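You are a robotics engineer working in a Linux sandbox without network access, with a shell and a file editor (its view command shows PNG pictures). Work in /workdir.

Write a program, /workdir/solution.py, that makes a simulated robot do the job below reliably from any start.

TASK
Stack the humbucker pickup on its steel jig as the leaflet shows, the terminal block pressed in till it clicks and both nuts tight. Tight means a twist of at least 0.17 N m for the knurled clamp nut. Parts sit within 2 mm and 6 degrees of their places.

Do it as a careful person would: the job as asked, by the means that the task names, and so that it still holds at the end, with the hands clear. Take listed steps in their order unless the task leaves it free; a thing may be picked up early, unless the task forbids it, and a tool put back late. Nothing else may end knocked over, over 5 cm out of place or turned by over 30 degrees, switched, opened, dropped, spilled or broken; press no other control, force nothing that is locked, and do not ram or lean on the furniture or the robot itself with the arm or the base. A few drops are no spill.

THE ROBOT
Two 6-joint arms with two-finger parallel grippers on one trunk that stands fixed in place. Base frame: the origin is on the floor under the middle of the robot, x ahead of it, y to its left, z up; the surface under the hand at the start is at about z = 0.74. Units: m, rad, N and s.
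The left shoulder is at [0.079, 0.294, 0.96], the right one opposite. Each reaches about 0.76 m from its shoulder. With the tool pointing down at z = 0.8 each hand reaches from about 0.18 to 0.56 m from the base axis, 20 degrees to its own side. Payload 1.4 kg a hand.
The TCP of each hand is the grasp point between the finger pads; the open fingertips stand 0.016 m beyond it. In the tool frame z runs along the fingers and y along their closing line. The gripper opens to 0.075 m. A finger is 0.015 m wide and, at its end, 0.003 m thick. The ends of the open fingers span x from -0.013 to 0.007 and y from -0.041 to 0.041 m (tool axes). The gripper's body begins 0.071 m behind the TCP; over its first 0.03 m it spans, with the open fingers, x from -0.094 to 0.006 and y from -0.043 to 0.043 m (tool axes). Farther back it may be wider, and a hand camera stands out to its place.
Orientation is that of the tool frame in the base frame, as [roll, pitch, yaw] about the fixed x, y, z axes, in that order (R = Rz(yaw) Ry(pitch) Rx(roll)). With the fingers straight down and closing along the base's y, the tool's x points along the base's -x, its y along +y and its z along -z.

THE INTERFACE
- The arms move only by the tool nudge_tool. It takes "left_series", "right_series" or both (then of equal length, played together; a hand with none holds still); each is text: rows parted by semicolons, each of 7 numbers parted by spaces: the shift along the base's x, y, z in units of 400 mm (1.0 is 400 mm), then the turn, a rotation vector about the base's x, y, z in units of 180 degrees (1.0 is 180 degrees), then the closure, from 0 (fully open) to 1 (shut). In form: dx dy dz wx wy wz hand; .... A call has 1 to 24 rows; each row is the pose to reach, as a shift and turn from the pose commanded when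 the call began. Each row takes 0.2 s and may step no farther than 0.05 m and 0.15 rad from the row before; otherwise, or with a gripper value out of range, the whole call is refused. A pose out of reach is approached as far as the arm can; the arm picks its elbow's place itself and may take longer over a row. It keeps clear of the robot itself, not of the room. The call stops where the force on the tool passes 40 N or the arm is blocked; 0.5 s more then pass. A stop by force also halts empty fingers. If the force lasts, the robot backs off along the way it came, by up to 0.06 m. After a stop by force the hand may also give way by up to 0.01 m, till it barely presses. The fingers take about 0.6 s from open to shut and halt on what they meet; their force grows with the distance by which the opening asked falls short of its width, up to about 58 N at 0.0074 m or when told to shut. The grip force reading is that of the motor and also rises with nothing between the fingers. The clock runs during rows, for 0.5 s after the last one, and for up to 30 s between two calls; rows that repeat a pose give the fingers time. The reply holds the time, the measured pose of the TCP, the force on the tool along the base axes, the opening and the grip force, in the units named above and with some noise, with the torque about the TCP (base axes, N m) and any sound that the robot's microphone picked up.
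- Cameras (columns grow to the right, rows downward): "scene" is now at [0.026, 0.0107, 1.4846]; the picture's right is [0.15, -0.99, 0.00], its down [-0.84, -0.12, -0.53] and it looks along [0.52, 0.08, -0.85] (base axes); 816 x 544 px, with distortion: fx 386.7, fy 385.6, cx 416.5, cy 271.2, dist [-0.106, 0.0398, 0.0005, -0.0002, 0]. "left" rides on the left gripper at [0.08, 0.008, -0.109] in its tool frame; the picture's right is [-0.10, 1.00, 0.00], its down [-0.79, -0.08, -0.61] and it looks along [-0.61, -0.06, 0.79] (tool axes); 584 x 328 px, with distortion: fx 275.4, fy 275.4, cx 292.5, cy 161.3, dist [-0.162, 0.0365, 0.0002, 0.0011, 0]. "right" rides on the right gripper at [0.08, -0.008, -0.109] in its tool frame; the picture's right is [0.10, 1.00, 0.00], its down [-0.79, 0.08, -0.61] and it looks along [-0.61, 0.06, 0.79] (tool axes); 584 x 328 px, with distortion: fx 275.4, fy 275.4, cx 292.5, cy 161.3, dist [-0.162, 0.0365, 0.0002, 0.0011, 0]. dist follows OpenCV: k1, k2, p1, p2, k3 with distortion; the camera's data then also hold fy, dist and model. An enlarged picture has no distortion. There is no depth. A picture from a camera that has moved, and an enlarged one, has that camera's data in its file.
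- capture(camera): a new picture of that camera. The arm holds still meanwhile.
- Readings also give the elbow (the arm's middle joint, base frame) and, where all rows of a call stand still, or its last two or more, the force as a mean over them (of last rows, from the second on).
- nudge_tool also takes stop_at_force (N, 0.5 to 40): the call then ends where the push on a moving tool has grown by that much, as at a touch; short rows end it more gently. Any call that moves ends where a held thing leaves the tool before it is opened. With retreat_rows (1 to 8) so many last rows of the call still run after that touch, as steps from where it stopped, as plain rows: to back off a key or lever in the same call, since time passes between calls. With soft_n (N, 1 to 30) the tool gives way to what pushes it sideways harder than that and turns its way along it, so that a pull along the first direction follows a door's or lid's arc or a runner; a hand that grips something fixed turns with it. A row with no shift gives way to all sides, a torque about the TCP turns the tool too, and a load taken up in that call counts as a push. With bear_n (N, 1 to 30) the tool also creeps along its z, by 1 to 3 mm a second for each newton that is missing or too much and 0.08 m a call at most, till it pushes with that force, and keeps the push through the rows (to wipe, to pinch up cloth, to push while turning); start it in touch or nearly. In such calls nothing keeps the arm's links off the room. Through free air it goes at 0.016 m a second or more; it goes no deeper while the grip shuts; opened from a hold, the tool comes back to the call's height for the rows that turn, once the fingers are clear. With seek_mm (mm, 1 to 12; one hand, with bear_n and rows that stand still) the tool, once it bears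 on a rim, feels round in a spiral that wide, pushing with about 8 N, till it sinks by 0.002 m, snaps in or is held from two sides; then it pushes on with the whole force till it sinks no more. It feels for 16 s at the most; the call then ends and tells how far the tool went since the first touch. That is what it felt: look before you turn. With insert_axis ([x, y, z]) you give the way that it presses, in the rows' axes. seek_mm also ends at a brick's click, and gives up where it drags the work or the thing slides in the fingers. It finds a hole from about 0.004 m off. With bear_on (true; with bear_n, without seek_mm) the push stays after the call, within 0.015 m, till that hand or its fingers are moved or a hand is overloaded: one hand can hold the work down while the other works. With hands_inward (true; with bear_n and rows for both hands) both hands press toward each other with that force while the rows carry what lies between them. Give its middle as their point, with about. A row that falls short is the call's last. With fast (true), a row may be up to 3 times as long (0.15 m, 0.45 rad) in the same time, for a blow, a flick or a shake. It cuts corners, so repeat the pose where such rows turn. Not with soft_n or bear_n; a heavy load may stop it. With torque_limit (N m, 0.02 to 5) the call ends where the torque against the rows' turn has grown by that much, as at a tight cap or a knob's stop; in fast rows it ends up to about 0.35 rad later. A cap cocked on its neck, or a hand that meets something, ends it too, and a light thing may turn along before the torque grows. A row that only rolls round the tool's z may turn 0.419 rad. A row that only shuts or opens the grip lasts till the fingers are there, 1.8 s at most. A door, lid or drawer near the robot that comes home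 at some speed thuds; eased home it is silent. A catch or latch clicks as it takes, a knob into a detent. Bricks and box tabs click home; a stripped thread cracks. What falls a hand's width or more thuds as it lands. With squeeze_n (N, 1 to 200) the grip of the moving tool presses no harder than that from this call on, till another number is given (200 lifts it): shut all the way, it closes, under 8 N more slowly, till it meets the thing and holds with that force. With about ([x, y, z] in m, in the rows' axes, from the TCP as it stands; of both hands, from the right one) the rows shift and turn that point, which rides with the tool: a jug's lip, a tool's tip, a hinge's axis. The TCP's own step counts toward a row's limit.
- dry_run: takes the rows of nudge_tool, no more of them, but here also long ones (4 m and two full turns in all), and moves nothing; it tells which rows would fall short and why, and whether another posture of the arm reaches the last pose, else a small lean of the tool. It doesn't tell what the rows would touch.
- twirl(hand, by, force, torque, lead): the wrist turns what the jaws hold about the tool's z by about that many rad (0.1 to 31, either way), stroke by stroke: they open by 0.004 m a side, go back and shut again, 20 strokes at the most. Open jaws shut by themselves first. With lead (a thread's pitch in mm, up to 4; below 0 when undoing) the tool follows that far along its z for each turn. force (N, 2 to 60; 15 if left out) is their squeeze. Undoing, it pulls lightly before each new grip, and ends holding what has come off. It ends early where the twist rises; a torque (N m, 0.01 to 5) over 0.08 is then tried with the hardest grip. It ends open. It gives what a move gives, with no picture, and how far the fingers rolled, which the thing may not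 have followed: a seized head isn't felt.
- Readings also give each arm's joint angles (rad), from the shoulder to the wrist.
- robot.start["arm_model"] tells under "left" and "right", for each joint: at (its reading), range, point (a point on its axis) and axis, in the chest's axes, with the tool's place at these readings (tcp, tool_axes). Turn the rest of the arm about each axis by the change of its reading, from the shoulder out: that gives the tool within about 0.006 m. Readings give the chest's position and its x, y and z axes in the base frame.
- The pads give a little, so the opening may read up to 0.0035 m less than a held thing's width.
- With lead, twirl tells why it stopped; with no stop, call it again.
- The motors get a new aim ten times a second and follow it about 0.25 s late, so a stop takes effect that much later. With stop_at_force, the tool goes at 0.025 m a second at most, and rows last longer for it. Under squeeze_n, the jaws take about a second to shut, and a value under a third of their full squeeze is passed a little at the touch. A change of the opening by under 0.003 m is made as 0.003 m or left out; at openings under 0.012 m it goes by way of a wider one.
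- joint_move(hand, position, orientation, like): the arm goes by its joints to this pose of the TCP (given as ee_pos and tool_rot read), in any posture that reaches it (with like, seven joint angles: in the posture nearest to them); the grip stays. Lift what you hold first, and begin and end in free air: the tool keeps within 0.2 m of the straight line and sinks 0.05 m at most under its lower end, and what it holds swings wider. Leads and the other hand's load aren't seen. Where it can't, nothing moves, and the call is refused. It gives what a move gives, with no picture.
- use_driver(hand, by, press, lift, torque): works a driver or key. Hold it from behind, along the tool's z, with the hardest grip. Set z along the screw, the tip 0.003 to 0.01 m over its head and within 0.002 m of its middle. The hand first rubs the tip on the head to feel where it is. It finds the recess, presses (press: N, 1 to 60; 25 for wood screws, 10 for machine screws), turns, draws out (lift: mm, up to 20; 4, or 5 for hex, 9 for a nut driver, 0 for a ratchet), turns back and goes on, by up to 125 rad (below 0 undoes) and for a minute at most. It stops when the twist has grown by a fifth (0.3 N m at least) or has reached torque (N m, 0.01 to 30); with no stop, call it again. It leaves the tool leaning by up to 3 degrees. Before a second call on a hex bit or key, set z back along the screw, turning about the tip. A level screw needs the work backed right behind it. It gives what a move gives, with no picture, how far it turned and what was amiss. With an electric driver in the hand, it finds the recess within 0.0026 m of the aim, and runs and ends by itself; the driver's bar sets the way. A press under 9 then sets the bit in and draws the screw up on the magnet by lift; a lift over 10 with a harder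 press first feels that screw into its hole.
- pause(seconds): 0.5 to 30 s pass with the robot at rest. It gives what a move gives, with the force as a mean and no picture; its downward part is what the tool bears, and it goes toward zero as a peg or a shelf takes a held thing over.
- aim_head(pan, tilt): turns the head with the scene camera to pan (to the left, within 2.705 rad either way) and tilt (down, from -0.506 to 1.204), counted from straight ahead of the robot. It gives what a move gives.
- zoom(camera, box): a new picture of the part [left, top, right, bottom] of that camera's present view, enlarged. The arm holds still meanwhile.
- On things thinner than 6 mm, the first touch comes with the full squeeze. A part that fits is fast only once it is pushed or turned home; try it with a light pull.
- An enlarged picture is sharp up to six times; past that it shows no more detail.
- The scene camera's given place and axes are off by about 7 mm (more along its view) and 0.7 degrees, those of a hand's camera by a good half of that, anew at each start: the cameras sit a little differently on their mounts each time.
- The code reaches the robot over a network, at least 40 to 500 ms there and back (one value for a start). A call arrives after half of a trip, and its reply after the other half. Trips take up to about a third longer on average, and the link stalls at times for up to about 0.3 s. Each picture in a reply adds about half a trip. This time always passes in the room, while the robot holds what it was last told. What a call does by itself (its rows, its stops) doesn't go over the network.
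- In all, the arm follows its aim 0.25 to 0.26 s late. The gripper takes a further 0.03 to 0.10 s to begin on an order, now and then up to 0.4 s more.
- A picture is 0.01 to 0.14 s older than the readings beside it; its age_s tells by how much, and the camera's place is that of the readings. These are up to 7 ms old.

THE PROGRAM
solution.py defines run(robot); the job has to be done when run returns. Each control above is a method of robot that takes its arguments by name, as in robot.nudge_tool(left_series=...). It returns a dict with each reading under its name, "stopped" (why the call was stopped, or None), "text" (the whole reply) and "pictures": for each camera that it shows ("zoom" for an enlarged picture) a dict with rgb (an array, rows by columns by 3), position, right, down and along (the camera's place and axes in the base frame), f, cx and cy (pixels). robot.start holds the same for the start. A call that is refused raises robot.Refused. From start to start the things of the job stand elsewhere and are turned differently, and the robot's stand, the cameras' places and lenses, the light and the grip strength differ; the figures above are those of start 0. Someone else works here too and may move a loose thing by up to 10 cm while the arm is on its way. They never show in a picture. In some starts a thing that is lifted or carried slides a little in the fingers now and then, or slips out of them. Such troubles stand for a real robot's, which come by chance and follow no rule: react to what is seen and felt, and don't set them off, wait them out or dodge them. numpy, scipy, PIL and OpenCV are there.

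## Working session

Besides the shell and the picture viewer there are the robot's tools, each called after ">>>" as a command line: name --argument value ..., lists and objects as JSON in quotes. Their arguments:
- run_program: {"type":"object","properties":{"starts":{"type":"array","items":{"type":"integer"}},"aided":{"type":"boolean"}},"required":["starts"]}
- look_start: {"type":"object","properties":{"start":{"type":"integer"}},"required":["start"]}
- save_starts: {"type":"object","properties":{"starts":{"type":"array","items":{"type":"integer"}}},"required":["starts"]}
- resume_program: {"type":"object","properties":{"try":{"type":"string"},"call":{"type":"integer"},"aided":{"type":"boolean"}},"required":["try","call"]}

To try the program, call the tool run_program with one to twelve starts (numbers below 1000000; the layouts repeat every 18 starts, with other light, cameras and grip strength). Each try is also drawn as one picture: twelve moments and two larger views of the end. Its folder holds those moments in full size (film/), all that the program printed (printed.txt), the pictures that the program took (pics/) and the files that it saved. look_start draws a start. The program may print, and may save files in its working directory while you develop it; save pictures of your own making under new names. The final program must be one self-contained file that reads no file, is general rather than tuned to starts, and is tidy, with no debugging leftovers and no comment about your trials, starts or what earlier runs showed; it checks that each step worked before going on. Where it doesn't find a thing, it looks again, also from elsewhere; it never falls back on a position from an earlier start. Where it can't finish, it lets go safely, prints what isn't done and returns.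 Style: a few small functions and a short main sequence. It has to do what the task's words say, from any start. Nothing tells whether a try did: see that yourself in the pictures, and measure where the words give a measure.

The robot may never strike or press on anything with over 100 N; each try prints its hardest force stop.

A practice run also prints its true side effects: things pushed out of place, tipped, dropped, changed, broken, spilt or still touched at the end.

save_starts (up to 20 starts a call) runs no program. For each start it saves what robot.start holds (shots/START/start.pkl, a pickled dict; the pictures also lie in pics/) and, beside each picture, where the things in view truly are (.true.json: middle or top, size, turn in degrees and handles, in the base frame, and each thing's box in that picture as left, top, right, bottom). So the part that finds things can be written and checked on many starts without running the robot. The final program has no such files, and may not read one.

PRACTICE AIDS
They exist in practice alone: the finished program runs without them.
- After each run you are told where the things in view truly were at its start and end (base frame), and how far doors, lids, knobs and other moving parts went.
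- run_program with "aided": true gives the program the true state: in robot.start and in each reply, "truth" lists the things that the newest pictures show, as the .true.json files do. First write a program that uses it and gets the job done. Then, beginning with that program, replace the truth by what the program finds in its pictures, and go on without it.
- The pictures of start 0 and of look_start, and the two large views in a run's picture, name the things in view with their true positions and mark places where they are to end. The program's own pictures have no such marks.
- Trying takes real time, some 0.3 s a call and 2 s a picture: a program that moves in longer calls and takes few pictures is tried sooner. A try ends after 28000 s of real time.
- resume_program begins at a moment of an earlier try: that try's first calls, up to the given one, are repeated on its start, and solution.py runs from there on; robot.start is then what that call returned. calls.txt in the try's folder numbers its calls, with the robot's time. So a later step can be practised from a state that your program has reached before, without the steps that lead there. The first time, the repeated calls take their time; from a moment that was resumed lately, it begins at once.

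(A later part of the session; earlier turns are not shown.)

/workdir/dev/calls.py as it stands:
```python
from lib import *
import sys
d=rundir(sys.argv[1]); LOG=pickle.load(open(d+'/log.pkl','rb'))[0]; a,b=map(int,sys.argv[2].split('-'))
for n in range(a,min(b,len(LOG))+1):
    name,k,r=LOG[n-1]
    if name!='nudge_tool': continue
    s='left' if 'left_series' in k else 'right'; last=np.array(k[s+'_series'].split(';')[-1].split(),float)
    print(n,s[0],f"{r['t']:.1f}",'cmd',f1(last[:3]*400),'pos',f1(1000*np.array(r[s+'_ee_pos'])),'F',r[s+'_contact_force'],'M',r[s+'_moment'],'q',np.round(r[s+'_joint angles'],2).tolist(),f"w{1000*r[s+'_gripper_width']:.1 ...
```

```bash
cd /workdir/runs; ls -d 023*; ls 023_start9; awk '$1>=425' 023_start9/said.txt | cut -c1-230 | head -120; sed -n 445,449p 023_start9/calls.txt | cut -c1-200
```

```text
023_start0
023_start5
023_start7
023_start9
calls.txt
film
film.png
log.pkl
pics
printed.txt
said.txt
solution.py
425  closed 23.6 of 24.8 force 55.7 moved [0.3 -2.0 0.8][-0.0 0.1 -0.0]
428  wide 0.78 0.76 stack [-0.1 -0.2 -0.0][0.0 -0.0 -0.4] err [2.7 9.7 1.0][1.5 0.9 -1.4] miss [-0.2 0.7 25.6][0.1 -0.2 -0.1]
428   hold 0.99 [0.7 -0.5 -1.0][0.3 0.5 -0.0] tries (0.0, 0, 1)
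430   close 0.68 hold 0.96 [0.3 0.0 0.2][0.1 -0.6 -0.0] err [2.1 9.6 0.6][1.5 0.9 -1.4]
430  hover miss [-2.4 0.4 4.0][0.2 -0.4 -0.0]
432   close 0.69 hold 0.99 [0.0 0.0 0.0][0.1 -0.3 -0.0] err [2.6 10.4 0.7][1.5 0.9 -1.4]
432  hover miss [1.0 1.4 3.7][0.3 -0.2 0.1]
434   close 0.68 hold 0.97 [0.0 0.0 0.0][0.0 -0.2 -0.0] err [2.5 10.9 0.4][1.5 0.9 -1.4]
434  hover miss [-0.3 -0.5 5.4][0.0 -0.4 -0.1]
436   close 0.73 hold 0.97 [0.0 0.0 0.0][0.0 -0.1 -0.0] err [2.4 9.2 1.0][1.5 0.9 -1.4]
436  stir 3 miss [-0.4 -0.6 -1.1][-0.0 -0.3 0.1]
437  thread 16 miss [2.4 1.6 9.0][0.3 -0.9 107.7] F [-2.6, 0.5, 1.0] M [0.0, -0.08, -0.02]
439  thread 33 miss [-4.7 2.2 3.7][-1.6 0.7 -113.9] F [-3.7, 2.6, 0.6] M [-0.01, -0.03, 0.1]
440   close 0.59 hold 1.00 [-0.1 -0.1 0.2][0.4 -0.7 -0.0] err [5.9 6.1 0.6][1.5 0.9 -1.4]
440  seen [-1.3 -1.0 3.4][-0.7 0.6 -113.9]
441  pull [0.1 0.3 0.8][-0.0 -0.2 0.0]
442   close 0.68 hold 0.98 [0.1 0.1 -0.1][0.3 -0.4 -0.0] err [6.1 6.0 0.5][1.5 0.9 -1.4]
442  seen [-0.9 -0.7 4.1][0.1 0.4 -113.9]
443  back [0.2 -0.3 0.2][-0.3 -0.4 0.1]
447  placed 0.94 tint 0.97 off [-0.1 0.0 3.5][0.3 -0.4 -0.0]
447 checkpoint 17 tighten
453   nut 0.61 0.85 h 5.21 [-0.1 0.5 5.2][-0.5 -0.2 0.0] err [1.1 7.2 0.6][1.4 1.6 -1.6]
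455  stroke 0 of 25 h 5.21 w 22.9 22.9 turned -172 pad [-4.0 -0.5 7.2] M [-0.06, -0.07, 0.03] [-0.01, -0.01, 0.01] F [-4.4, 3.0, 1.4]
460   nut 0.68 0.89 h 4.85 [-0.1 0.4 4.8][-0.5 -0.1 0.0] err [1.5 6.9 0.6][1.4 1.6 -1.6]
462  stroke 1 of 25 h 4.85 w 23.6 23.2 turned -171 pad [-3.2 0.3 10.3] M [-0.03, -0.03, -0.06] [0.04, -0.08, 0.05] F [-2.7, 1.8, 1.4]
467   nut 0.57 0.91 h 4.55 [-0.1 0.4 4.6][-0.5 -0.1 0.0] err [1.4 7.3 0.9][1.4 1.6 -1.6]
469  stroke 2 of 25 h 4.55 w 23.9 23.9 turned -172 pad [-3.8 -0.7 10.0] M [-0.01, -0.02, -0.03] [-0.01, -0.03, -0.02] F [-3.0, 1.7, 1.8]
474   nut 0.64 0.81 h 4.12 [-0.1 0.4 4.1][-0.5 -0.2 0.0] err [1.0 6.7 0.1][1.4 1.6 -1.6]
476  stroke 3 of 25 h 4.12 w 24.2 24.2 turned -172 pad [-3.3 1.5 8.2] M [0.01, 0.0, 0.0] [0.0, -0.03, 0.06] F [-1.8, 0.5, -0.3]
481   nut 0.65 0.87 h 3.78 [-0.1 0.4 3.8][-0.5 -0.2 0.0] err [1.3 7.3 0.8][1.4 1.6 -1.6]
483  stroke 4 of 25 h 3.78 w 24.2 22.6 turned -171 pad [-3.8 -0.3 9.3] M [0.02, 0.0, 0.01] [0.07, 0.05, 0.03] F [-0.7, -0.1, 1.3]
488   nut 0.58 0.88 h 3.36 [-0.0 0.4 3.4][-0.3 -0.1 0.0] err [1.4 7.2 0.8][1.4 1.6 -1.6]
490  stroke 5 of 25 h 3.36 w 23.6 23.2 turned -171 pad [-2.7 0.8 10.5] M [0.0, 0.0, 0.0] [-0.01, -0.01, 0.05] F [2.5, -1.0, 2.5]
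495   nut 0.56 0.91 h 3.08 [-0.0 0.4 3.1][-0.3 -0.2 0.0] err [1.3 7.4 0.9][1.4 1.6 -1.6]
497  stroke 6 of 25 h 3.08 w 23.9 23.9 turned -172 pad [-3.5 0.3 8.8] M [-0.06, -0.06, 0.11] [-0.02, -0.11, 0.08] F [-5.0, 1.9, 0.6]
502   nut 0.57 0.87 h 2.80 [-0.0 0.4 2.8][-0.4 -0.0 0.0] err [2.0 7.4 1.3][1.4 1.6 -1.6]
504  stroke 7 of 25 h 2.80 w 24.2 24.2 turned -172 pad [-2.9 0.4 9.6] M [0.0, -0.02, 0.03] [0.03, -0.1, 0.06] F [-2.9, -0.1, 0.1]
509   nut 0.61 0.86 h 2.41 [-0.0 0.4 2.4][-0.4 -0.1 0.0] err [1.8 7.5 1.3][1.4 1.6 -1.6]
511  stroke 8 of 25 h 2.41 w 23.9 22.9 turned -172 pad [-2.9 0.7 10.1] M [-0.06, -0.06, 0.0] [0.04, -0.04, 0.06] F [-1.8, 0.6, 0.2]
516   nut 0.59 0.87 h 2.04 [0.0 0.4 2.0][-0.4 -0.1 0.0] err [1.7 7.6 1.4][1.4 1.6 -1.6]
518  stroke 9 of 25 h 2.04 w 23.6 23.2 turned -171 pad [-2.8 0.9 10.3] M [-0.02, -0.04, 0.01] [0.02, 0.07, 0.04] F [2.7, -1.1, 2.0]
523   nut 0.57 0.91 h 1.66 [-0.0 0.4 1.7][-0.4 -0.1 0.0] err [1.3 7.4 0.9][1.4 1.6 -1.6]
525  stroke 10 of 25 h 1.66 w 24.2 23.9 turned -172 pad [-3.1 1.1 10.2] M [-0.04, -0.03, 0.0] [0.01, -0.03, 0.04] F [-3.8, 0.9, 0.8]
530   nut 0.62 0.88 h 1.27 [-0.1 0.4 1.3][-0.4 -0.1 0.0] err [1.4 7.2 0.8][1.4 1.6 -1.6]
532  stroke 11 of 25 h 1.27 w 24.5 22.9 turned -171 pad [-3.3 -0.1 8.9] M [0.03, 0.04, -0.02] [-0.03, -0.1, 0.14] F [-5.5, 1.5, 2.0]
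537   nut 0.56 0.79 h 0.93 [-0.1 0.4 0.9][-0.4 -0.2 0.0] err [1.1 7.2 0.6][1.4 1.6 -1.6]
539  stroke 12 of 25 h 0.93 w 23.6 24.5 turned -171 pad [-3.3 0.7 7.3] M [0.0, -0.04, 0.01] [-0.03, -0.06, -0.08] F [-1.1, 0.0, -0.6]
544   nut 0.66 0.76 h 0.79 [-0.1 0.4 0.8][-0.5 -0.1 0.0] err [1.2 6.9 0.3][1.4 1.6 -1.6]
546   ! stopped in row 5 (left hand): the torque grew by the amount asked; the commanded pose is now the measured one 
546  stroke 13 of 25 h 0.79 w 23.9 23.6 turned -24 pad [3.1 2.3 8.6] M [-0.03, -0.03, -0.04] [0.02, -0.01, 0.06] F [-1.7, 0.6, 0.4]
549   nut 0.59 0.90 h 0.13 [0.7 0.8 0.1][-0.5 0.5 0.0] err [2.7 10.5 -0.0][1.4 1.6 -1.6]
552  twist 0.9 read -0.0 M [-0.15, 0.09, -0.01] F [0.0, -0.4, 2.0] 
553  twist 1.7 read -0.4 M [-0.24, 0.04, 0.15] F [-1.1, 0.9, 3.1] 
554  twist 2.6 read -1.1 M [-0.23, 0.11, 0.15] F [-0.6, 1.0, 3.0] 
555  twist 3.4 read -1.7 M [-0.15, 0.07, 0.12] F [0.8, 0.2, 2.6] 
556  twist 4.3 read -2.5 M [-0.18, 0.02, 0.14] F [-0.8, 1.2, 1.2] 
557  twist 5.2 read -3.4 M [-0.13, 0.01, 0.18] F [-1.4, 0.0, -0.4] 
558  twist 6.0 read -4.4 M [-0.21, 0.05, 0.16] F [-0.9, 0.5, 1.8] 
559  twist 6.9 read -5.3 M [-0.19, 0.1, 0.13] F [-1.5, 0.1, 4.7] 
560  twist 7.7 read -6.1 M [-0.16, 0.08, 0.18] F [-0.2, 0.1, 1.1] 
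561  twist 8.6 read -6.9 M [-0.11, 0.09, 0.16] F [-0.6, -0.1, 3.3] 
562  twist 9.5 read -7.8 M [-0.24, 0.05, 0.15] F [-1.2, 1.7, 2.3] 
563  twist 10.3 read -8.8 M [-0.18, 0.09, 0.18] F [-0.3, -0.1, 2.8] 
564  twist 11.2 read -9.9 M [-0.17, 0.1, 0.18] F [-0.7, 2.2, 2.1] 
565  twist 12.0 read -10.7 M [-0.22, 0.06, 0.11] F [-1.1, 2.1, 3.7] 
566  twist 12.9 read -11.7 M [-0.11, 0.02, 0.14] F [-0.9, 0.8, -0.8] 
568 checkpoint 17 nut
568 17 nut  at [594.4 -42.1 756.9] right cost 3 tilt 25 skew 0 rest False
574  pick 0.86 1.00 tint 0.73  part [0.0 0.0 0.0][0.0 -0.0 -0.0] err [2.5 -7.8 -7.2][0.2 4.1 -1.8] miss [-2.0 -3.1 22.4][0.0 -0.2 -0.0]
576  touched -0.7
578  pick 0.00 0.98 tint 0.56  part [0.0 0.0 -0.0][0.0 -0.0 0.0] err [2.3 -6.3 -8.7][0.2 4.1 -1.8] miss [0.9 2.5 -0.2][0.2 -0.4 0.3]
580  pick 0.00 0.98 tint 0.54  part [0.0 0.0 -0.0][0.0 -0.0 0.0] err [3.3 -7.4 -8.5][0.2 4.1 -1.8] miss [1.8 -0.9 -0.1][-0.0 -0.3 0.0]
581  closed 22.0 of 24.8 force 56.0 moved [1.4 -1.2 1.9][-0.1 -0.1 -0.0]
585  wide 0.84 0.83 stack [0.1 -0.0 0.0][-0.0 -0.0 -0.1] err [2.6 -8.9 -4.4][-1.0 4.8 -1.9] miss [-1.2 -2.4 24.7][-0.2 0.0 -0.1]
585   hold 0.98 [0.2 0.3 -0.9][-0.3 -0.1 0.0] tries (0.0, 0, 1)
587   close 0.63 hold 0.73 [-0.2 0.2 0.2][0.7 0.1 -0.0] err [3.7 -10.0 -6.1][-1.0 4.8 -1.9]
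587  hover miss [-0.8 -0.4 1.3][0.6 0.3 0.2]
589   close 0.56 hold 0.78 [-0.0 0.1 0.0][0.4 0.1 -0.0] err [4.2 -9.3 -5.1][-1.0 4.8 -1.9]
589  stir 3 miss [-1.1 -1.7 -0.7][0.1 0.8 -0.1]
591   close 0.54 hold 0.80 [-0.0 0.0 0.0][0.1 0.0 -0.0] err [3.9 -9.1 -4.7][-1.0 4.8 -1.9]
591  stir 4.5 miss [-1.1 -1.9 -0.5][0.4 0.5 -0.1]
593   close 0.66 hold 0.77 [0.0 0.1 0.0][0.3 -0.0 -0.0] err [3.0 -9.6 -5.2][-1.0 4.8 -1.9]
593  hover miss [-1.0 -0.2 4.9][0.4 0.1 -0.1]
595   close 0.50 hold 0.83 [-0.0 -0.0 -0.0][-0.2 0.0 0.0] err [4.1 -9.4 -5.2][-1.0 4.8 -1.9]
595  stir 3 miss [-0.8 -0.2 -0.5][-0.4 0.6 -0.2]
597   close 0.50 hold 0.81 [-0.0 -0.0 0.0][-0.1 -0.0 0.0] err [4.9 -9.4 -5.2][-1.0 4.8 -1.9]
597  stir 4.5 miss [-1.0 -0.2 -0.5][-0.3 0.1 -0.1]
599   close 0.49 hold 0.78 [-0.0 0.0 -0.0][0.0 -0.0 0.0] err [4.4 -9.7 -5.6][-1.0 4.8 -1.9]
599  stir 6 miss [-1.6 -0.9 -0.5][-0.4 0.2 0.1]
601   close 0.59 hold 0.76 [0.0 0.1 0.1][0.3 -0.0 -0.0] err [3.8 -10.0 -6.0][-1.0 4.8 -1.9]
601  hover miss [-1.4 -0.3 3.4][0.2 0.3 -0.2]
602  stir 3 miss [-0.0 -1.0 -5.0][-0.1 0.1 0.2]
603  thread 6 miss [-1.1 -1.1 1.2][-0.5 0.4 35.1] F [-5.1, -3.3, -0.4] M [0.03, -0.01, -0.22]
605  thread 27 miss [-5.3 1.1 3.2][-2.1 1.1 -142.2] F [2.5, 2.2, 1.6] M [0.06, -0.06, 0.04]
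606   close 0.40 hold 0.73 [0.3 -0.8 1.2][0.2 0.5 0.0] err [8.0 -7.8 -4.1][-1.0 4.8 -1.9]
606  seen [-0.8 2.5 6.3][-2.6 1.5 -142.2]
607  pull [1.0 -1.4 0.9][0.0 0.0 0.0]
608   close 0.40 hold 0.73 [-0.0 -0.0 -0.0][0.0 0.1 0.0] err [7.6 -6.8 -5.5][-1.0 4.8 -1.9]
608  seen [-0.3 2.2 5.8][-2.7 1.6 -142.2]
609  back [-0.1 0.5 -1.3][0.1 0.1 0.1]
613  placed 0.99 tint 0.84 off [0.4 0.2 4.1][-0.6 0.1 0.0]
613 checkpoint 18 tighten
619   nut 0.70 0.92 h 4.14 [0.4 0.5 4.1][-0.4 0.1 0.0] err [4.7 -11.0 -6.1][-1.4 4.9 -2.3]
621   nut 0.66 0.92 h 4.17 [0.4 0.5 4.2][-0.5 0.1 0.0] err [4.7 -10.4 -5.5][-1.4 4.9 -2.3]
623  stroke 0 of 25 h 4.17 w 24.2 24.2 turned -171 pad [-3.0 -0.9 11.6] M [0.03, -0.01, 0.01] [0.04, -0.03, 0.03] F [-1.1, -1.3, -0.2]
628   nut 0.65 0.90 h 3.88 [0.4 0.4 3.9][-0.5 0.2 0.0] err [4.7 -10.7 -5.8][-1.4 4.9 -2.3]
630  stroke 1 of 25 h 3.88 w 24.2 22.6 turned -171 pad [-2.1 -2.1 8.6] M [0.0, -0.01, -0.01] [0.04, -0.02, 0.07] F [1.7, 0.1, 0.7]
635   nut 0.66 0.86 h 3.60 [0.4 0.5 3.6][-0.6 0.1 0.0] err [4.7 -10.5 -5.6][-1.4 4.9 -2.3]
637  stroke 2 of 25 h 3.60 w 23.2 22.9 turned -171 pad [-3.4 -0.4 8.9] M [-0.03, 0.02, 0.02] [0.08, 0.06, 0.05] F [-4.6, -3.6, 1.4]
642   nut 0.67 0.86 h 3.27 [0.4 0.5 3.3][-0.5 0.1 0.0] err [4.6 -10.0 -5.1][-1.4 4.9 -2.3]
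644  stroke 3 of 25 h 3.27 w 23.6 23.2 turned -171 pad [-2.7 -1.3 8.8] M [-0.02, 0.06, 0.02] [0.05, 0.05, 0.06] F [-2.4, -2.4, -0.3]
649   nut 0.65 0.87 h 2.90 [0.4 0.4 2.9][-0.5 0.2 0.0] err [4.8 -9.9 -5.1][-1.4 4.9 -2.3]
651  stroke 4 of 25 h 2.90 w 23.9 23.9 turned -171 pad [-3.4 -0.2 9.6] M [-0.01, 0.0, -0.03] [0.04, 0.04, 0.03] F [-4.5, -4.5, 1.4]
656   nut 0.77 0.88 h 2.79 [0.3 0.4 2.8][-0.4 0.1 0.0] err [4.0 -9.8 -4.5][-1.4 4.9 -2.3]
658   nut 0.69 0.89 h 2.44 [0.4 0.5 2.4][-0.5 0.2 0.0] err [4.5 -9.7 -4.8][-1.4 4.9 -2.3]
660  stroke 5 of 25 h 2.44 w 24.2 24.2 turned -171 pad [-3.5 0.1 9.3] M [0.02, -0.06, -0.02] [0.07, -0.08, 0.09] F [-3.4, -2.8, 0.2]
665   nut 0.66 0.87 h 2.07 [0.4 0.5 2.1][-0.5 0.1 0.0] err [4.7 -10.6 -5.6][-1.4 4.9 -2.3]
667  stroke 6 of 25 h 2.07 w 23.9 22.6 turned -171 pad [-2.7 -1.7 8.5] M [-0.01, 0.03, 0.01] [0.06, -0.02, 0.09] F [-3.3, -3.3, 0.1]
672   nut 0.74 0.91 h 2.03 [0.2 0.4 2.0][-0.4 0.1 0.0] err [4.0 -10.1 -4.8][-1.4 4.9 -2.3]
674  stroke 7 of 25 h 2.03 w 23.6 22.9 turned -171 pad [-3.1 -0.6 10.4] M [0.01, -0.02, 0.02] [-0.02, 0.08, 0.09] F [2.8, 2.9, 1.8]
445 1056.6 s nudge_tool
446 1056.7 s zoom
447 1057.0 s zoom
448 1062.9 s nudge_tool
449 1068.5 s nudge_tool
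```

```bash
cd /workdir/runs; awk '$1>=296 && $1<=345' 023_start5/said.txt | cut -c1-200; cd ../dev; python calls.py 023_start5 303-316
```

```text
298  pick 0.82 0.81 tint 0.47  part [0.0 -0.0 0.0][-0.0 0.0 0.0] err [8.4 2.1 8.6][1.5 -5.2 1.4] miss [-2.3 2.2 25.9][0.6 -1.1 0.6]
300  pick 0.00 0.84 tint 0.26  part [-0.0 -0.0 0.0][0.0 -0.0 -0.0] err [8.6 1.8 8.0][1.5 -5.2 1.4] miss [0.6 -0.6 0.8][0.2 0.0 0.1]
301  closed 8.1 of 9.4 force 55.0 moved [0.6 -0.6 0.9][0.2 0.0 0.1]
305  wide 0.81 0.80 stack [0.2 -0.2 0.0][-0.0 -0.0 -0.4] err [-2.7 2.2 6.2][3.2 -4.3 1.4] miss [-3.7 -2.7 31.6][1.3 -1.8 0.2]
305   hold 0.91 [0.1 -0.0 -0.0][1.7 -1.1 0.0] tries (0.0, 0, 1)
307   close 0.44 hold 0.84 [-0.1 0.2 0.3][-0.1 0.3 -0.0] err [-2.5 -0.0 2.7][3.2 -4.3 1.4]
307  hover miss [-15.1 -14.6 -1.4][-0.3 0.2 0.1]
309   close 0.46 hold 0.68 [-0.1 0.0 0.1][-0.2 0.2 -0.0] err [-3.0 1.2 4.2][3.2 -4.3 1.4]
309  hover miss [-14.8 -14.9 1.6][-0.4 0.2 -0.3]
311   close 0.44 hold 0.71 [0.0 -0.0 0.1][-0.3 0.1 0.0] err [-1.7 0.8 5.0][3.2 -4.3 1.4]
311  hover miss [-13.9 -14.1 0.7][-0.5 0.6 0.1]
314   close 0.17 hold 0.76 [-0.3 0.1 0.0][0.2 0.3 -0.0] err [-1.6 2.9 9.2][3.8 -4.7 1.6]
314  hover miss [-14.3 -13.6 -0.0][-0.0 0.9 0.1]
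314 TROUBLE pole: the hand doesn't get over the place
314 checkpoint 11 pole
318  rest err [6.6 6.0 2.8][2.8 -3.4 1.1] miss [-0.2 -1.8 -1.5][-0.4 -0.1 0.1]
330 stack 0.73
330 survey co0.86 nu0.92 nu0.86 sl0.72 sl0.61 pos0.63 pos0.61
330 11 pole steel at [359.5 -10.0 751.5] left cost 3 tilt -0 skew 0 rest False
333  pick 0.83 0.88 tint 0.31  part [-0.0 -0.0 -0.0][-0.0 -0.0 -0.0] err [12.5 5.8 -1.0][1.9 -0.5 -3.3] miss [1.4 2.4 22.9][0.5 -0.6 -0.1]
335  pick 0.00 0.87 tint 0.28  part [0.0 0.0 -0.0][-0.0 -0.0 -0.0] err [12.7 5.5 -1.1][1.9 -0.5 -3.3] miss [0.3 -0.3 -0.1][-0.0 -0.0 0.0]
336  closed 7.8 of 9.4 force 54.3 moved [0.1 -0.2 0.0][0.0 0.0 0.0]
341  wide 0.90 0.87 stack [-0.0 0.0 0.0][-0.0 0.0 0.0] err [17.1 -0.5 2.5][1.4 0.8 -3.3] miss [2.1 -1.0 34.7][-0.0 0.6 0.0]
341   hold 0.85 [-0.3 0.1 -0.5][1.7 -0.6 -0.0] tries (0.0, 0, 1)
343   close 0.58 hold 0.76 [0.1 -0.4 0.2][-0.5 -0.0 0.0] err [16.7 0.2 2.2][1.4 0.8 -3.3]
343  hover miss [-2.0 0.1 3.1][-0.5 0.3 -0.1]
345   close 0.62 hold 0.88 [-0.1 -0.2 0.1][-0.5 0.3 -0.0] err [16.6 0.3 2.2][1.4 0.8 -3.3]
345  hover miss [0.5 -0.6 6.1][-0.7 0.0 -0.2]
303 r 773.2 cmd [-59.2 279.5 29.5] pos [497.8 129.2 822.1] F [-2.5, -1.5, -1.5] M [0.0, -0.02, -0.01] q [0.75, 1.28, 0.0, 0.48, 0.83, 1.41, -0.23] w8.1 
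304 r 775.4 cmd [-4.5 1.7 -5.6] pos [495.8 130.0 819.2] F [-6.2, -4.7, 0.4] M [0.02, 0.02, 0.0] q [0.75, 1.3, 0.0, 0.45, 0.86, 1.4, -0.22] w8.1 
306 r 780.8 cmd [-8.8 -10.6 -11.7] pos [485.3 121.0 805.8] F [-0.2, -0.9, 0.8] M [0.01, -0.02, 0.05] q [0.75, 1.37, 0.0, 0.33, 0.98, 1.41, -0.22] w8.1 
308 r 785.2 cmd [-0.1 1.2 3.1] pos [486.1 119.5 807.2] F [-4.3, -3.7, 0.3] M [-0.01, -0.05, -0.03] q [0.75, 1.34, 0.0, 0.39, 0.94, 1.42, -0.22] w8.1 
310 r 789.6 cmd [1.2 0.7 -0.5] pos [485.7 120.5 805.4] F [-0.7, 0.0, -0.7] M [0.01, 0.01, -0.02] q [0.75, 1.35, 0.0, 0.37, 0.96, 1.41, -0.22] w8.1 
312 r 793.9 cmd [0.8 2.1 0.5] pos [485.5 118.7 800.5] F [-3.2, -2.6, 0.6] M [0.0, -0.01, -0.03] q [0.75, 1.36, 0.0, 0.38, 0.95, 1.41, -0.22] w8.1 
315 r 800.6 cmd [-137.2 -143.2 -24.7] pos [345.5 -24.1 782.1] F [-2.5, -1.6, 0.5] M [-0.04, -0.01, 0.03] q [0.63, 0.71, 0.0, 1.7, 0.74, 0.99, -1.42] w8.1 
316 r 803.2 cmd [3.9 -2.4 3.8] pos [352.9 -23.3 786.3] F [-1.0, -0.1, -0.7] M [-0.02, 0.0, 0.0] q [0.62, 0.7, 0.0, 1.69, 0.73, 1.0, -1.43] w8.1 
```

```bash
cd /workdir/runs; awk '$1>=492 && $1<=520' 023_start5/said.txt | cut -c1-200; cd ../dev; python calls.py 023_start5 504-515; cd ../runs;  awk '$1>=425 && $1<=440' 023_start0/said.txt | cut -c1-200; cd ../dev; python calls.py 023_start0 430-440
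```

```text
493  placed 0.92 tint 0.97 off [-0.3 0.1 -0.0][0.4 -0.5 -0.0]
493 checkpoint 15 sleeve
493 15 sleeve  at [643.1 57.0 761.0] left cost 3 tilt 35 skew 0 rest False
496  pick 0.94 0.97 tint 1.00  part [-0.0 -0.0 0.0][-0.0 -0.0 -0.0] err [12.6 -0.1 -2.2][2.6 -0.4 -2.4] miss [-0.2 -0.2 23.8][0.1 -0.7 -0.3]
498  pick 0.00 0.98 tint 1.00  part [-0.1 0.0 0.0][-0.0 -0.0 0.0] err [12.3 -0.7 -2.5][2.6 -0.4 -2.4] miss [-1.3 0.2 -2.9][0.1 0.2 0.1]
500  pick 0.00 0.97 tint 1.00  part [-0.1 0.0 0.0][-0.0 -0.0 0.0] err [12.0 -0.6 -3.3][2.6 -0.4 -2.4] miss [-1.1 0.3 -2.4][0.1 0.1 0.1]
502  pick 0.00 0.95 tint 1.00  part [-0.1 0.0 0.0][-0.0 -0.0 0.0] err [12.5 0.0 -2.5][2.6 -0.4 -2.4] miss [1.0 0.4 3.1][-0.1 -0.2 -0.0]
504  pick 0.00 0.95 tint 1.00  part [0.1 -0.0 -0.0][-0.0 -0.0 0.0] err [12.1 -1.6 -2.6][2.6 -0.4 -2.4] miss [-0.4 0.5 -3.4][0.1 0.2 -0.0]
505  closed 12.6 of 14 force 55.2 moved [-0.9 -0.2 -3.0][0.2 0.1 -0.0]
509  wide 0.91 0.87 stack [-0.1 0.0 0.0][-0.0 0.0 -0.1] err [15.5 1.1 -0.7][1.5 -0.7 -2.4] miss [1.1 0.2 49.2][0.1 -0.0 0.0]
509   hold 0.82 [-0.2 -0.0 -0.0][-2.4 0.0 0.0] tries (0.0, 0, 1)
511   close 0.62 hold 0.94 [0.2 -0.1 0.1][0.0 0.0 0.0] err [15.1 1.6 -1.5][1.5 -0.7 -2.4]
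511  hover miss [0.6 -0.4 5.7][-0.1 -0.0 0.1]
512  stir 3 miss [-1.1 1.8 -9.0][0.8 0.4 -0.0]
513   ! stopped in row 3 (left hand): the force on the tool passed its limit at 40 N (the readings are from after the stop); the commanded pose is now the measured one 
513 TROUBLE sleeve: stopped in row 3 (left hand): the force on the tool passed its limit at 40 N (the readings are from after the stop); the commanded pose is now the measured one
513 checkpoint 15 sleeve
517  rest err [14.7 1.9 -0.3][1.0 -1.0 -2.6] miss [0.3 1.8 0.8][0.4 0.1 0.2]
505 l 1253.1 cmd [0.0 0.0 0.0] pos [624.6 59.1 772.8] F [-0.3, -0.8, 0.1] M [-0.02, 0.0, 0.0] q [0.42, 1.22, 0.0, 0.82, 0.51, 1.7, 0.26] w12.6 
506 l 1254.8 cmd [0.0 0.0 24.0] pos [623.2 59.4 793.6] F [0.8, 0.1, -1.6] M [-0.01, -0.02, 0.03] q [0.42, 1.18, 0.0, 0.8, 0.57, 1.7, 0.26] w12.6 
507 l 1260.5 cmd [-151.1 29.9 41.5] pos [473.4 87.4 840.4] F [3.7, -0.3, -0.2] M [0.03, 0.03, 0.07] q [0.35, 0.69, 0.0, 1.49, 0.71, 0.99, -1.1] w12.6 
508 l 1263.7 cmd [0.0 0.0 -2.9] pos [474.1 88.4 839.8] F [0.0, 0.1, 0.6] M [0.01, 0.0, 0.01] q [0.35, 0.69, 0.0, 1.5, 0.71, 0.98, -1.11] w12.6 
510 l 1267.9 cmd [-0.8 -0.6 -12.4] pos [473.9 87.2 827.2] F [-0.5, 0.1, -0.4] M [-0.01, -0.01, -0.06] q [0.36, 0.72, 0.0, 1.49, 0.7, 1.02, -1.1] w12.6 
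512 l 1273.0 cmd [-7.5 5.6 -16.8] pos [472.4 89.1 812.6] F [-0.4, -0.7, -0.1] M [-0.07, -0.08, -0.01] q [0.36, 0.74, 0.0, 1.51, 0.67, 1.03, -1.11] w12.6 
513 l 1274.1 cmd [1.1 0.1 -12.3] pos [473.5 88.7 810.6] F [0.6, -0.4, 0.1] M [0.01, 0.0, -0.05] q [0.36, 0.74, 0.0, 1.52, 0.65, 1.03, -1.11] w12.6 stopped in row 3 (left hand): the force on the tool passed its limit at 40 N (the readings are from after the stop); the commanded pose is now the measured one
514 l 1280.0 cmd [-128.0 10.5 -32.5] pos [343.5 101.1 776.9] F [-2.8, 0.4, 0.9] M [-0.02, 0.01, 0.02] q [0.45, 0.52, 0.0, 2.07, 0.48, 0.99, -1.39] w12.6 
515 l 1280.9 cmd [-0.6 -0.8 1.1] pos [343.0 100.2 777.4] F [-1.6, 0.4, 0.2] M [-0.02, 0.02, 0.0] q [0.46, 0.52, 0.0, 2.07, 0.48, 0.99, -1.39] w12.6 
425  touched -1.5
427  pick 0.00 0.81 tint 0.92  part [0.1 -0.1 0.0][0.0 -0.0 0.6] err [-0.2 5.6 -3.4][1.0 -1.8 0.8] miss [-2.0 3.0 -0.3][-0.4 -0.1 -0.3]
428  closed 8.1 of 9.4 force 58.1 moved [-2.3 3.1 0.4][-0.3 0.0 -0.2]
433  wide 0.66 0.75 stack [-0.5 -0.5 -0.0][-0.0 0.0 -0.7] err [-0.1 4.5 1.6][0.1 -0.3 0.7] miss [-1.7 3.0 28.1][0.6 0.7 0.3]
433   hold 0.69 [0.1 -0.1 -0.5][0.4 0.2 -0.0] tries (0.0, 0, 1)
435   close 0.49 hold 0.72 [0.0 0.0 0.6][0.0 -0.8 -0.0] err [0.1 4.6 1.7][0.1 -0.3 0.7]
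435  hover miss [-0.4 0.3 5.2][0.3 -0.8 0.2]
437   close 0.34 hold 0.00 [0.0 0.0 0.0][-0.0 -0.0 0.0] err [-0.7 4.4 2.5][0.1 -0.3 0.7]
437   hold 0.43 [0.0 0.1 -9.4][24.4 8.7 -0.4] tries (25.0, 5, 3)
437  stir 3 miss [-4.3 8.4 -10.2][24.6 8.7 -0.5]
438   ! stopped in row 3 (left hand): the force on the tool passed its limit at 40 N (the readings are from after the stop); the commanded pose is now the measured one 
438 TROUBLE pole: stopped in row 3 (left hand): the force on the tool passed its limit at 40 N (the readings are from after the stop); the commanded pose is now the measured one
438 checkpoint 12 pole
430 l 1041.7 cmd [105.2 49.9 60.4] pos [414.3 -5.6 841.7] F [0.9, 0.0, -0.6] M [0.04, 0.04, 0.07] q [0.48, 0.63, 0.0, 1.77, 0.19, 0.92, 0.21] w8.1 
431 l 1047.3 cmd [70.9 41.9 -27.7] pos [484.8 36.7 815.6] F [-0.8, 0.5, -0.4] M [0.0, -0.02, 0.01] q [0.35, 0.68, 0.0, 2.0, -0.45, 0.81, -0.48] w8.1 
432 l 1048.6 cmd [-1.7 -1.6 3.2] pos [484.0 35.4 816.6] F [-0.2, -0.1, -0.4] M [0.01, -0.02, 0.01] q [0.36, 0.67, 0.0, 2.0, -0.46, 0.81, -0.47] w8.1 
434 l 1053.6 cmd [0.8 -2.6 -8.5] pos [483.9 32.4 809.4] F [1.4, -0.3, -0.7] M [0.04, 0.02, -0.01] q [0.36, 0.7, 0.0, 2.01, -0.5, 0.79, -0.47] w8.1 
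436 l 1058.5 cmd [-10.9 6.8 -25.0] pos [484.0 33.1 802.9] F [-0.5, -1.1, 2.7] M [-0.1, -0.06, 0.0] q [0.35, 0.73, 0.0, 2.0, -0.5, 0.78, -0.47] w8.1 
438 l 1060.2 cmd [-0.1 8.0 -7.0] pos [485.8 35.0 804.0] F [0.3, -0.7, -1.2] M [0.0, -0.04, 0.01] q [0.33, 0.76, 0.0, 2.05, -0.7, 0.73, -0.39] w8.1 stopped in row 3 (left hand): the force on the tool passed its limit at 40 N (the readings are from after the stop); the commanded pose is now the measured one
439 l 1065.9 cmd [-111.9 35.5 39.1] pos [371.4 73.6 837.6] F [-1.4, 0.8, -0.8] M [-0.04, -0.03, -0.04] q [0.42, 0.41, 0.0, 2.01, 0.38, 1.25, 0.69] w8.1 
440 l 1071.6 cmd [-60.1 42.5 -57.5] pos [313.7 116.1 780.7] F [0.0, -0.7, -1.3] M [-0.03, -0.04, 0.01] q [0.48, 0.48, 0.0, 2.09, 0.58, 1.55, 1.29] w8.1 
```

```bash
cd /workdir/runs; grep -n "cover" 023_start7/said.txt | cut -c1-150; awk '$1>=500 && $1<=545' 023_start7/said.txt | cut -c1-200; cd ../dev; python calls.py 023_start7 534-540
```

```text
259:461 checkpoint 13 cover
260:461 13 cover  at [597.8 -113.4 760.8] left cost 12 tilt 50 skew 0 rest False
323:535 TROUBLE cover: it doesn't go in
324:535 checkpoint 13 cover
326:537 TROUBLE cover: the arm doesn't reach there
327:537 checkpoint 13 cover
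331:554 13 cover  at [358.3 -39.3 749.8] left cost 6 tilt 5 skew 0 rest False
336:563 TROUBLE cover: stopped in row 6 (left hand): the held thing left the tool; the commanded pose is now the measured one
337:563 checkpoint 13 cover
340:574 13 cover  at [377.3 -21.9 756.3] left cost 7 tilt 18 skew 0 rest False
501   close 0.71 hold 0.74 [0.2 0.2 -0.0][0.0 -0.0 0.0] err [14.0 1.7 -2.4][1.1 1.9 0.7]
501  stir 3 miss [-4.8 5.2 -12.2][1.6 1.3 0.7]
502  lower to 13.0 miss [-3.4 2.4 18.4][-0.9 -0.1 -0.2]
503  lower to 13.0 miss [-3.6 1.4 18.3][-1.1 0.0 -0.2]
504  lower to 13.0 miss [-3.6 1.3 18.2][-1.2 -0.1 -0.1]
505  lower to 13.0 miss [-3.9 1.1 18.3][-1.2 0.1 0.0]
506  lower to 13.0 miss [-3.2 0.5 18.6][-1.1 -0.0 -0.2]
509   close 0.70 hold 0.74 [-0.1 0.2 -0.2][0.1 0.0 0.0] err [13.8 1.8 -3.1][1.1 1.9 0.7]
509  hover miss [1.8 -0.4 4.5][-0.0 -0.0 0.0]
511   close 0.73 hold 0.76 [0.0 0.1 0.1][-0.0 -0.1 0.0] err [13.3 1.3 -2.4][1.2 1.9 0.6]
511  stir 3 miss [-5.4 6.7 -12.3][1.8 1.4 0.6]
512  lower to 12.9 miss [-5.4 5.4 18.2][-0.8 0.2 -0.1]
513  lower to 12.9 miss [-5.3 5.3 18.0][-1.0 0.1 -0.2]
514  lower to 12.9 miss [-5.6 4.7 17.9][-1.4 0.0 -0.0]
515  lower to 12.9 miss [-5.0 3.6 17.8][-1.0 -0.4 -0.4]
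516  lower to 12.9 miss [-4.6 3.1 18.1][-1.2 -0.0 -0.3]
519   close 0.71 hold 0.76 [-0.1 0.2 -0.3][0.1 0.1 0.0] err [13.4 1.2 -3.0][1.2 1.9 0.5]
519  hover miss [0.5 0.9 4.5][0.1 0.1 0.1]
521   close 0.73 hold 0.76 [0.1 0.1 0.1][-0.0 -0.0 -0.0] err [13.9 1.1 -2.2][1.1 1.8 0.5]
521  stir 3 miss [-1.7 2.1 -1.1][0.4 0.6 0.3]
523   close 0.72 hold 0.76 [-0.1 0.1 0.0][-0.0 -0.0 0.0] err [13.3 0.8 -2.0][1.2 1.9 0.5]
523  stir 4.5 miss [-1.4 2.7 -1.1][0.6 0.5 0.5]
525   close 0.71 hold 0.75 [0.0 0.1 0.0][0.0 0.0 -0.0] err [13.6 0.8 -2.1][1.1 1.8 0.6]
525  stir 6 miss [0.7 1.9 -1.3][0.7 0.6 0.7]
527   close 0.68 hold 0.76 [0.0 0.1 0.0][0.0 0.0 0.0] err [14.1 1.7 -3.5][1.1 1.8 0.8]
527  hover miss [0.2 -0.3 1.7][0.0 0.2 0.3]
529   close 0.72 hold 0.76 [-0.1 0.1 0.1][-0.0 -0.1 -0.0] err [13.6 1.5 -2.6][1.1 1.9 0.7]
529  stir 3 miss [-6.5 6.9 -12.6][2.0 1.7 0.5]
530  lower to 13.0 miss [-5.1 7.3 17.8][-0.9 -0.1 -0.1]
531  lower to 13.0 miss [-6.0 5.2 17.8][-0.9 -0.2 -0.6]
532  lower to 13.0 miss [-5.6 6.5 17.6][-1.1 -0.3 -0.3]
533  lower to 13.0 miss [-4.5 5.2 17.6][-1.2 -0.3 -0.2]
534  lower to 13.0 miss [-4.2 5.7 17.8][-1.3 -0.3 -0.4]
535 TROUBLE cover: it doesn't go in
535 checkpoint 13 cover
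537   ! ["left hand out of reach, approached as far as the arm can: row 16 (row 16: the arm would meet the robot's body; short by 0.004 m and 0.052 rad)"] 
537 TROUBLE cover: the arm doesn't reach there
537 checkpoint 13 cover
542  rest err [16.4 1.9 -4.0][1.4 0.8 0.7] miss [1.4 0.7 2.0][-0.2 -0.3 0.4]
534 l 1422.1 cmd [0.0 0.0 0.0] pos [469.8 85.0 805.7] F [1.6, 0.1, 3.6] M [-0.14, 0.0, 0.0] q [0.25, 0.72, 0.0, 1.74, 0.34, 0.65, -1.2] w57.5 
535 l 1424.2 cmd [3.7 -3.0 11.3] pos [466.8 86.3 807.1] F [0.3, 0.2, 0.2] M [-0.03, 0.0, -0.01] q [0.25, 0.71, 0.0, 1.74, 0.36, 0.67, -1.2] w57.5 
536 l 1430.1 cmd [-152.6 32.7 105.9] pos [316.2 122.0 909.8] F [-1.6, 0.2, -0.9] M [-0.1, -0.01, -0.02] q [0.56, 0.23, 0.0, 1.84, 0.94, 1.53, 0.21] w57.5 
537 l 1434.2 cmd [-33.9 67.6 -111.7] pos [276.7 181.7 851.1] F [0.4, -0.3, 0.2] M [-0.03, 0.03, -0.03] q [0.87, 0.1, 0.0, 2.35, 0.77, 2.37, 1.59] w57.5 
538 l 1440.3 cmd [17.6 -138.7 35.7] pos [295.0 43.6 886.2] F [1.1, -2.0, -0.8] M [0.07, 0.0, 0.03] q [0.74, 0.13, 0.0, 2.1, 0.48, 1.43, 0.13] w57.5 
539 l 1446.0 cmd [43.5 -74.3 -100.4] pos [337.2 -29.1 781.9] F [-1.0, -0.5, -0.4] M [0.04, -0.11, 0.02] q [0.67, 0.58, 0.0, 2.22, -0.38, 0.88, -0.66] w57.5 
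540 l 1448.0 cmd [2.9 1.8 -4.6] pos [339.3 -28.4 780.4] F [-0.7, 0.6, 0.5] M [-0.01, 0.01, 0.0] q [0.67, 0.59, 0.0, 2.21, -0.37, 0.89, -0.67] w57.5 
```

```bash
cd /workdir/runs; for s in 0 5 7 9; do echo == $s; grep -E "^[0-9]+ [0-9]+ [a-z]+ |TROUBLE|!" 023_start$s/said.txt | cut -c1-130; done
```

```text
== 0
29 1 plate  at [427.7 273.8 766.3] left cost 3 tilt -0 skew 0 rest False
52 2 block  at [633.1 249.6 756.0] left cost 19 tilt 35 skew 0 rest [304.0 49.1 745.0]
68 2 block  at [307.5 50.6 745.0] left cost 9 tilt -25 skew 0 rest False
127 TROUBLE block: it doesn't go in
142 2 block  at [308.8 108.4 745.0] left cost 11 tilt -30 skew 0 rest False
164   ! ['heard: snap'] snap
169 3 coil cream at [606.2 297.1 759.0] left cost 3 tilt 15 skew 0 rest False
196 4 coil black at [527.1 292.3 759.0] left cost 2 tilt 5 skew 0 rest False
216 5 pole brass at [497.3 191.4 762.5] left cost 2 tilt -0 skew 0 rest False
232 6 pole brass at [407.7 44.3 762.5] left cost 2 tilt 0 skew 0 rest False
251 7 pole brass at [500.0 -181.3 762.5] right cost 3 tilt 0 skew 0 rest False
276 8 pole brass at [517.2 -272.4 751.5] right cost 2 tilt 15 skew 0 rest False
294 9 pole steel at [407.6 -8.4 762.5] left cost 3 tilt 0 skew 0 rest False
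330 10 pole steel at [409.9 -65.4 762.5] left cost 2 tilt -0 skew 0 rest False
350 11 pole steel at [503.8 -72.3 762.5] left cost 4 tilt 25 skew 0 rest False
368 12 pole steel at [385.6 -158.2 744.7] right cost 17 tilt 50 skew 0 rest [307.3 -58.0 740.0]
380   ! stopped in row 1 (right hand): the force on the tool passed its limit at 60 N (the readings are from after the stop); the 
380 TROUBLE pole: stopped in row 1 (right hand): the force on the tool passed its limit at 60 N (the readings are from after the s
391 12 pole steel at [386.3 -152.5 744.7] right cost 18 tilt 10 skew 0 rest [299.6 -65.8 744.7]
417 12 pole steel at [306.5 -58.3 744.7] left cost 11 tilt -25 skew 0 rest False
438   ! stopped in row 3 (left hand): the force on the tool passed its limit at 40 N (the readings are from after the stop); the c
438 TROUBLE pole: stopped in row 3 (left hand): the force on the tool passed its limit at 40 N (the readings are from after the st
454 12 pole steel at [313.6 120.7 744.7] left cost 11 tilt -30 skew 0 rest False
480 13 cover  at [558.5 -156.8 760.8] right cost 6 tilt 15 skew 0 rest False
560 TROUBLE cover: it doesn't go in
576 13 cover  at [306.3 -63.5 749.8] left cost 7 tilt 5 skew 0 rest False
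654 TROUBLE cover: it doesn't go in
669 13 cover  at [307.6 105.9 749.8] left cost 6 tilt 15 skew 0 rest False
746 TROUBLE cover: it doesn't go in
762 13 cover  at [307.8 53.9 749.8] left cost 8 tilt 30 skew 0 rest False
831 TROUBLE cover: it doesn't go in
== 5
29 1 plate  at [442.8 371.4 766.0] left cost 3 tilt -10 skew 0 rest False
52 2 block  at [570.5 79.1 756.0] left cost 17 tilt 15 skew 0 rest [358.3 146.8 745.0]
55 TROUBLE block: it is not where it was
67 2 block  at [633.3 99.7 756.0] left cost 18 tilt 30 skew 0 rest [358.2 146.9 745.0]
86 2 block  at [357.7 153.4 745.0] left cost 9 tilt -30 skew 0 rest False
110   ! ['heard: snap'] snap
115 3 coil cream at [674.2 416.5 756.4] left cost 8 tilt 30 skew 0 rest False
138 4 coil black at [541.3 389.5 759.0] left cost 2 tilt 5 skew 0 rest False
158 5 pole brass at [402.6 78.8 752.1] left cost 2 tilt 6 skew 0 rest False
178 6 pole brass at [462.4 32.4 762.5] left cost 2 tilt 5 skew 0 rest False
196 7 pole brass at [502.4 -147.8 762.5] left cost 5 tilt 35 skew 0 rest False
214 8 pole brass at [568.2 -182.3 744.7] right cost 11 tilt -35 skew 0 rest False
239 9 pole steel at [401.0 -49.8 752.6] left cost 4 tilt 9 skew 0 rest False
268 10 pole steel at [543.3 -140.2 762.5] left cost 6 tilt 40 skew 0 rest False
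293 11 pole steel at [567.3 -143.4 762.5] right cost 6 tilt 35 skew 0 rest False
314 TROUBLE pole: the hand doesn't get over the place
330 11 pole steel at [359.5 -10.0 751.5] left cost 3 tilt -0 skew 0 rest False
352 12 pole steel at [642.7 -115.0 762.5] right cost 6 tilt 35 skew 0 rest False
403 13 cover  at [580.5 -50.3 760.9] right cost 6 tilt 35 skew 0 rest False
424 TROUBLE cover: the hand doesn't get over the place
440 13 cover  at [324.6 99.3 749.8] left cost 6 tilt 5 skew 0 rest False
463 14 sleeve  at [589.1 289.5 761.1] left cost 1 tilt 10 skew 0 rest False
493 15 sleeve  at [643.1 57.0 761.0] left cost 3 tilt 35 skew 0 rest False
513   ! stopped in row 3 (left hand): the force on the tool passed its limit at 40 N (the readings are from after the stop); the c
513 TROUBLE sleeve: stopped in row 3 (left hand): the force on the tool passed its limit at 40 N (the readings are from after the 
529 15 sleeve  at [359.3 97.0 750.0] left cost 1 tilt 5 skew 0 rest False
551 16 nut  at [550.3 278.1 756.9] left cost 1 tilt 10 skew 0 rest False
664   ! stopped in row 13 (left hand): the torque grew by the amount asked; the commanded pose is now the measured one 
686 17 nut  at [578.7 117.7 756.9] left cost 1 tilt 15 skew 0 rest False
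709   ! stopped in row 8 (left hand): the held thing left the tool; the commanded pose is now the measured one 
803   ! stopped in row 16 (left hand): the torque grew by the amount asked; the commanded pose is now the measured one 
== 7
29 1 plate  at [439.0 270.8 766.0] left cost 2 tilt -0 skew 0 rest False
54 2 block  at [644.8 140.4 755.9] left cost 18 tilt 30 skew 0 rest [317.6 100.0 745.0]
72 2 block  at [316.2 104.6 745.0] left cost 9 tilt -35 skew 0 rest False
99   ! ['heard: snap'] snap
104 3 coil cream at [681.8 357.6 752.0] left cost 33 tilt 45 skew -35 rest [321.6 273.2 748.0]
128 3 coil cream at [323.7 272.8 748.0] left cost 4 tilt 5 skew 0 rest False
147 4 coil black at [503.9 383.5 753.6] left cost 10 tilt 10 skew 0 rest False
165 5 pole brass at [515.9 165.4 762.5] left cost 2 tilt 0 skew 0 rest False
188 6 pole brass at [504.7 -137.4 762.5] right cost 4 tilt 20 skew 0 rest False
230 7 pole brass at [385.3 24.6 744.7] left cost 16 tilt 50 skew 0 rest [357.3 104.4 740.0]
245   ! stopped in row 1 (left hand): the held thing left the tool; the commanded pose is now the measured one 
245 TROUBLE pole: stopped in row 1 (left hand): the held thing left the tool; the commanded pose is now the measured one
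256 7 pole brass at [381.0 31.2 744.7] right cost 16 tilt 50 skew 0 rest [317.3 -60.4 740.0]
277 7 pole brass at [315.9 -63.2 751.5] right cost 3 tilt -0 skew 0 rest False
307 8 pole brass at [395.9 -149.0 744.7] right cost 17 tilt 50 skew 0 rest [317.3 -60.4 740.0]
326 8 pole brass at [318.4 -56.9 751.5] right cost 2 tilt -0 skew 0 rest False
344 9 pole steel at [416.6 50.4 762.5] left cost 3 tilt -0 skew 0 rest False
369 10 pole steel at [505.7 -278.1 751.5] right cost 4 tilt 25 skew 0 rest False
393 11 pole steel at [632.8 -214.3 762.5] right cost 4 tilt 25 skew 0 rest False
421 12 pole steel at [393.8 152.4 744.7] left cost 17 tilt 5 skew 0 rest [357.4 116.0 744.7]
440 12 pole steel at [356.6 104.8 744.7] left cost 10 tilt -30 skew 0 rest False
461 13 cover  at [597.8 -113.4 760.8] left cost 12 tilt 50 skew 0 rest False
535 TROUBLE cover: it doesn't go in
537   ! ["left hand out of reach, approached as far as the arm can: row 16 (row 16: the arm would meet the robot's body; short by 
537 TROUBLE cover: the arm doesn't reach there
554 13 cover  at [358.3 -39.3 749.8] left cost 6 tilt 5 skew 0 rest False
563   ! stopped in row 6 (left hand): the held thing left the tool; the commanded pose is now the measured one 
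563 TROUBLE cover: stopped in row 6 (left hand): the held thing left the tool; the commanded pose is now the measured one
574 13 cover  at [377.3 -21.9 756.3] left cost 7 tilt 18 skew 0 rest False
594 14 sleeve  at [602.0 88.1 761.0] left cost 3 tilt 25 skew 0 rest False
618 15 sleeve  at [637.1 81.1 761.0] left cost 3 tilt 30 skew 0 rest False
641 16 nut  at [565.3 194.1 756.9] left cost 1 tilt 13 skew 0 rest False
754   ! stopped in row 16 (left hand): the torque grew by the amount asked; the commanded pose is now the measured one 
776 17 nut  at [603.3 9.2 756.9] left cost 3 tilt 30 skew 0 rest False
912   ! stopped in row 15 (left hand): the torque grew by the amount asked; the commanded pose is now the measured one 
== 9
29 1 plate  at [429.3 275.3 766.1] left cost 3 tilt -5 skew 0 rest False
57 2 block  at [623.9 -97.3 756.0] right cost 25 tilt 35 skew 20 rest [308.0 104.4 745.0]
76 2 block  at [306.8 106.7 745.0] left cost 9 tilt -35 skew 0 rest False
99   ! ['heard: snap'] snap
104 3 coil cream at [635.5 353.6 759.5] left cost 3 tilt 20 skew 0 rest False
131 4 coil black at [515.9 304.8 759.0] left cost 2 tilt 5 skew 0 rest False
151 5 pole brass at [404.6 32.3 762.5] left cost 2 tilt 0 skew 0 rest False
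169 6 pole brass at [629.7 -183.0 762.5] right cost 4 tilt 25 skew 0 rest False
196 7 pole brass at [440.3 -277.8 744.7] right cost 10 tilt -35 skew 0 rest False
232 8 pole brass at [387.4 -130.5 744.7] right cost 16 tilt 50 skew 0 rest [308.5 -56.1 740.0]
248 8 pole brass at [307.8 -54.9 751.5] right cost 2 tilt 0 skew 0 rest False
266 9 pole steel at [493.9 168.6 762.5] left cost 3 tilt 0 skew 0 rest False
286 10 pole steel at [413.0 -56.1 762.5] left cost 2 tilt 0 skew 0 rest False
305 11 pole steel at [537.7 -252.1 762.5] right cost 3 tilt 20 skew 0 rest False
326 12 pole steel at [502.6 -196.5 762.5] right cost 3 tilt 20 skew 0 rest False
344 13 cover  at [559.4 -155.1 760.8] right cost 6 tilt 20 skew 0 rest False
367 14 sleeve  at [596.7 267.7 761.0] left cost 2 tilt 15 skew 0 rest False
394 15 sleeve  at [619.5 215.8 761.0] left cost 2 tilt 20 skew 0 rest False
415 16 nut  at [537.0 193.7 756.9] left cost 1 tilt 10 skew 0 rest False
546   ! stopped in row 5 (left hand): the torque grew by the amount asked; the commanded pose is now the measured one 
568 17 nut  at [594.4 -42.1 756.9] right cost 3 tilt 25 skew 0 rest False
709   ! stopped in row 13 (right hand): the torque grew by the amount asked; the commanded pose is now the measured one 
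```

```bash
cd /workdir/dev; export OMP_NUM_THREADS=1 OPENBLAS_NUM_THREADS=1; python show.py x1.4 023_start7 509 511 527 529
```

```text
4
```

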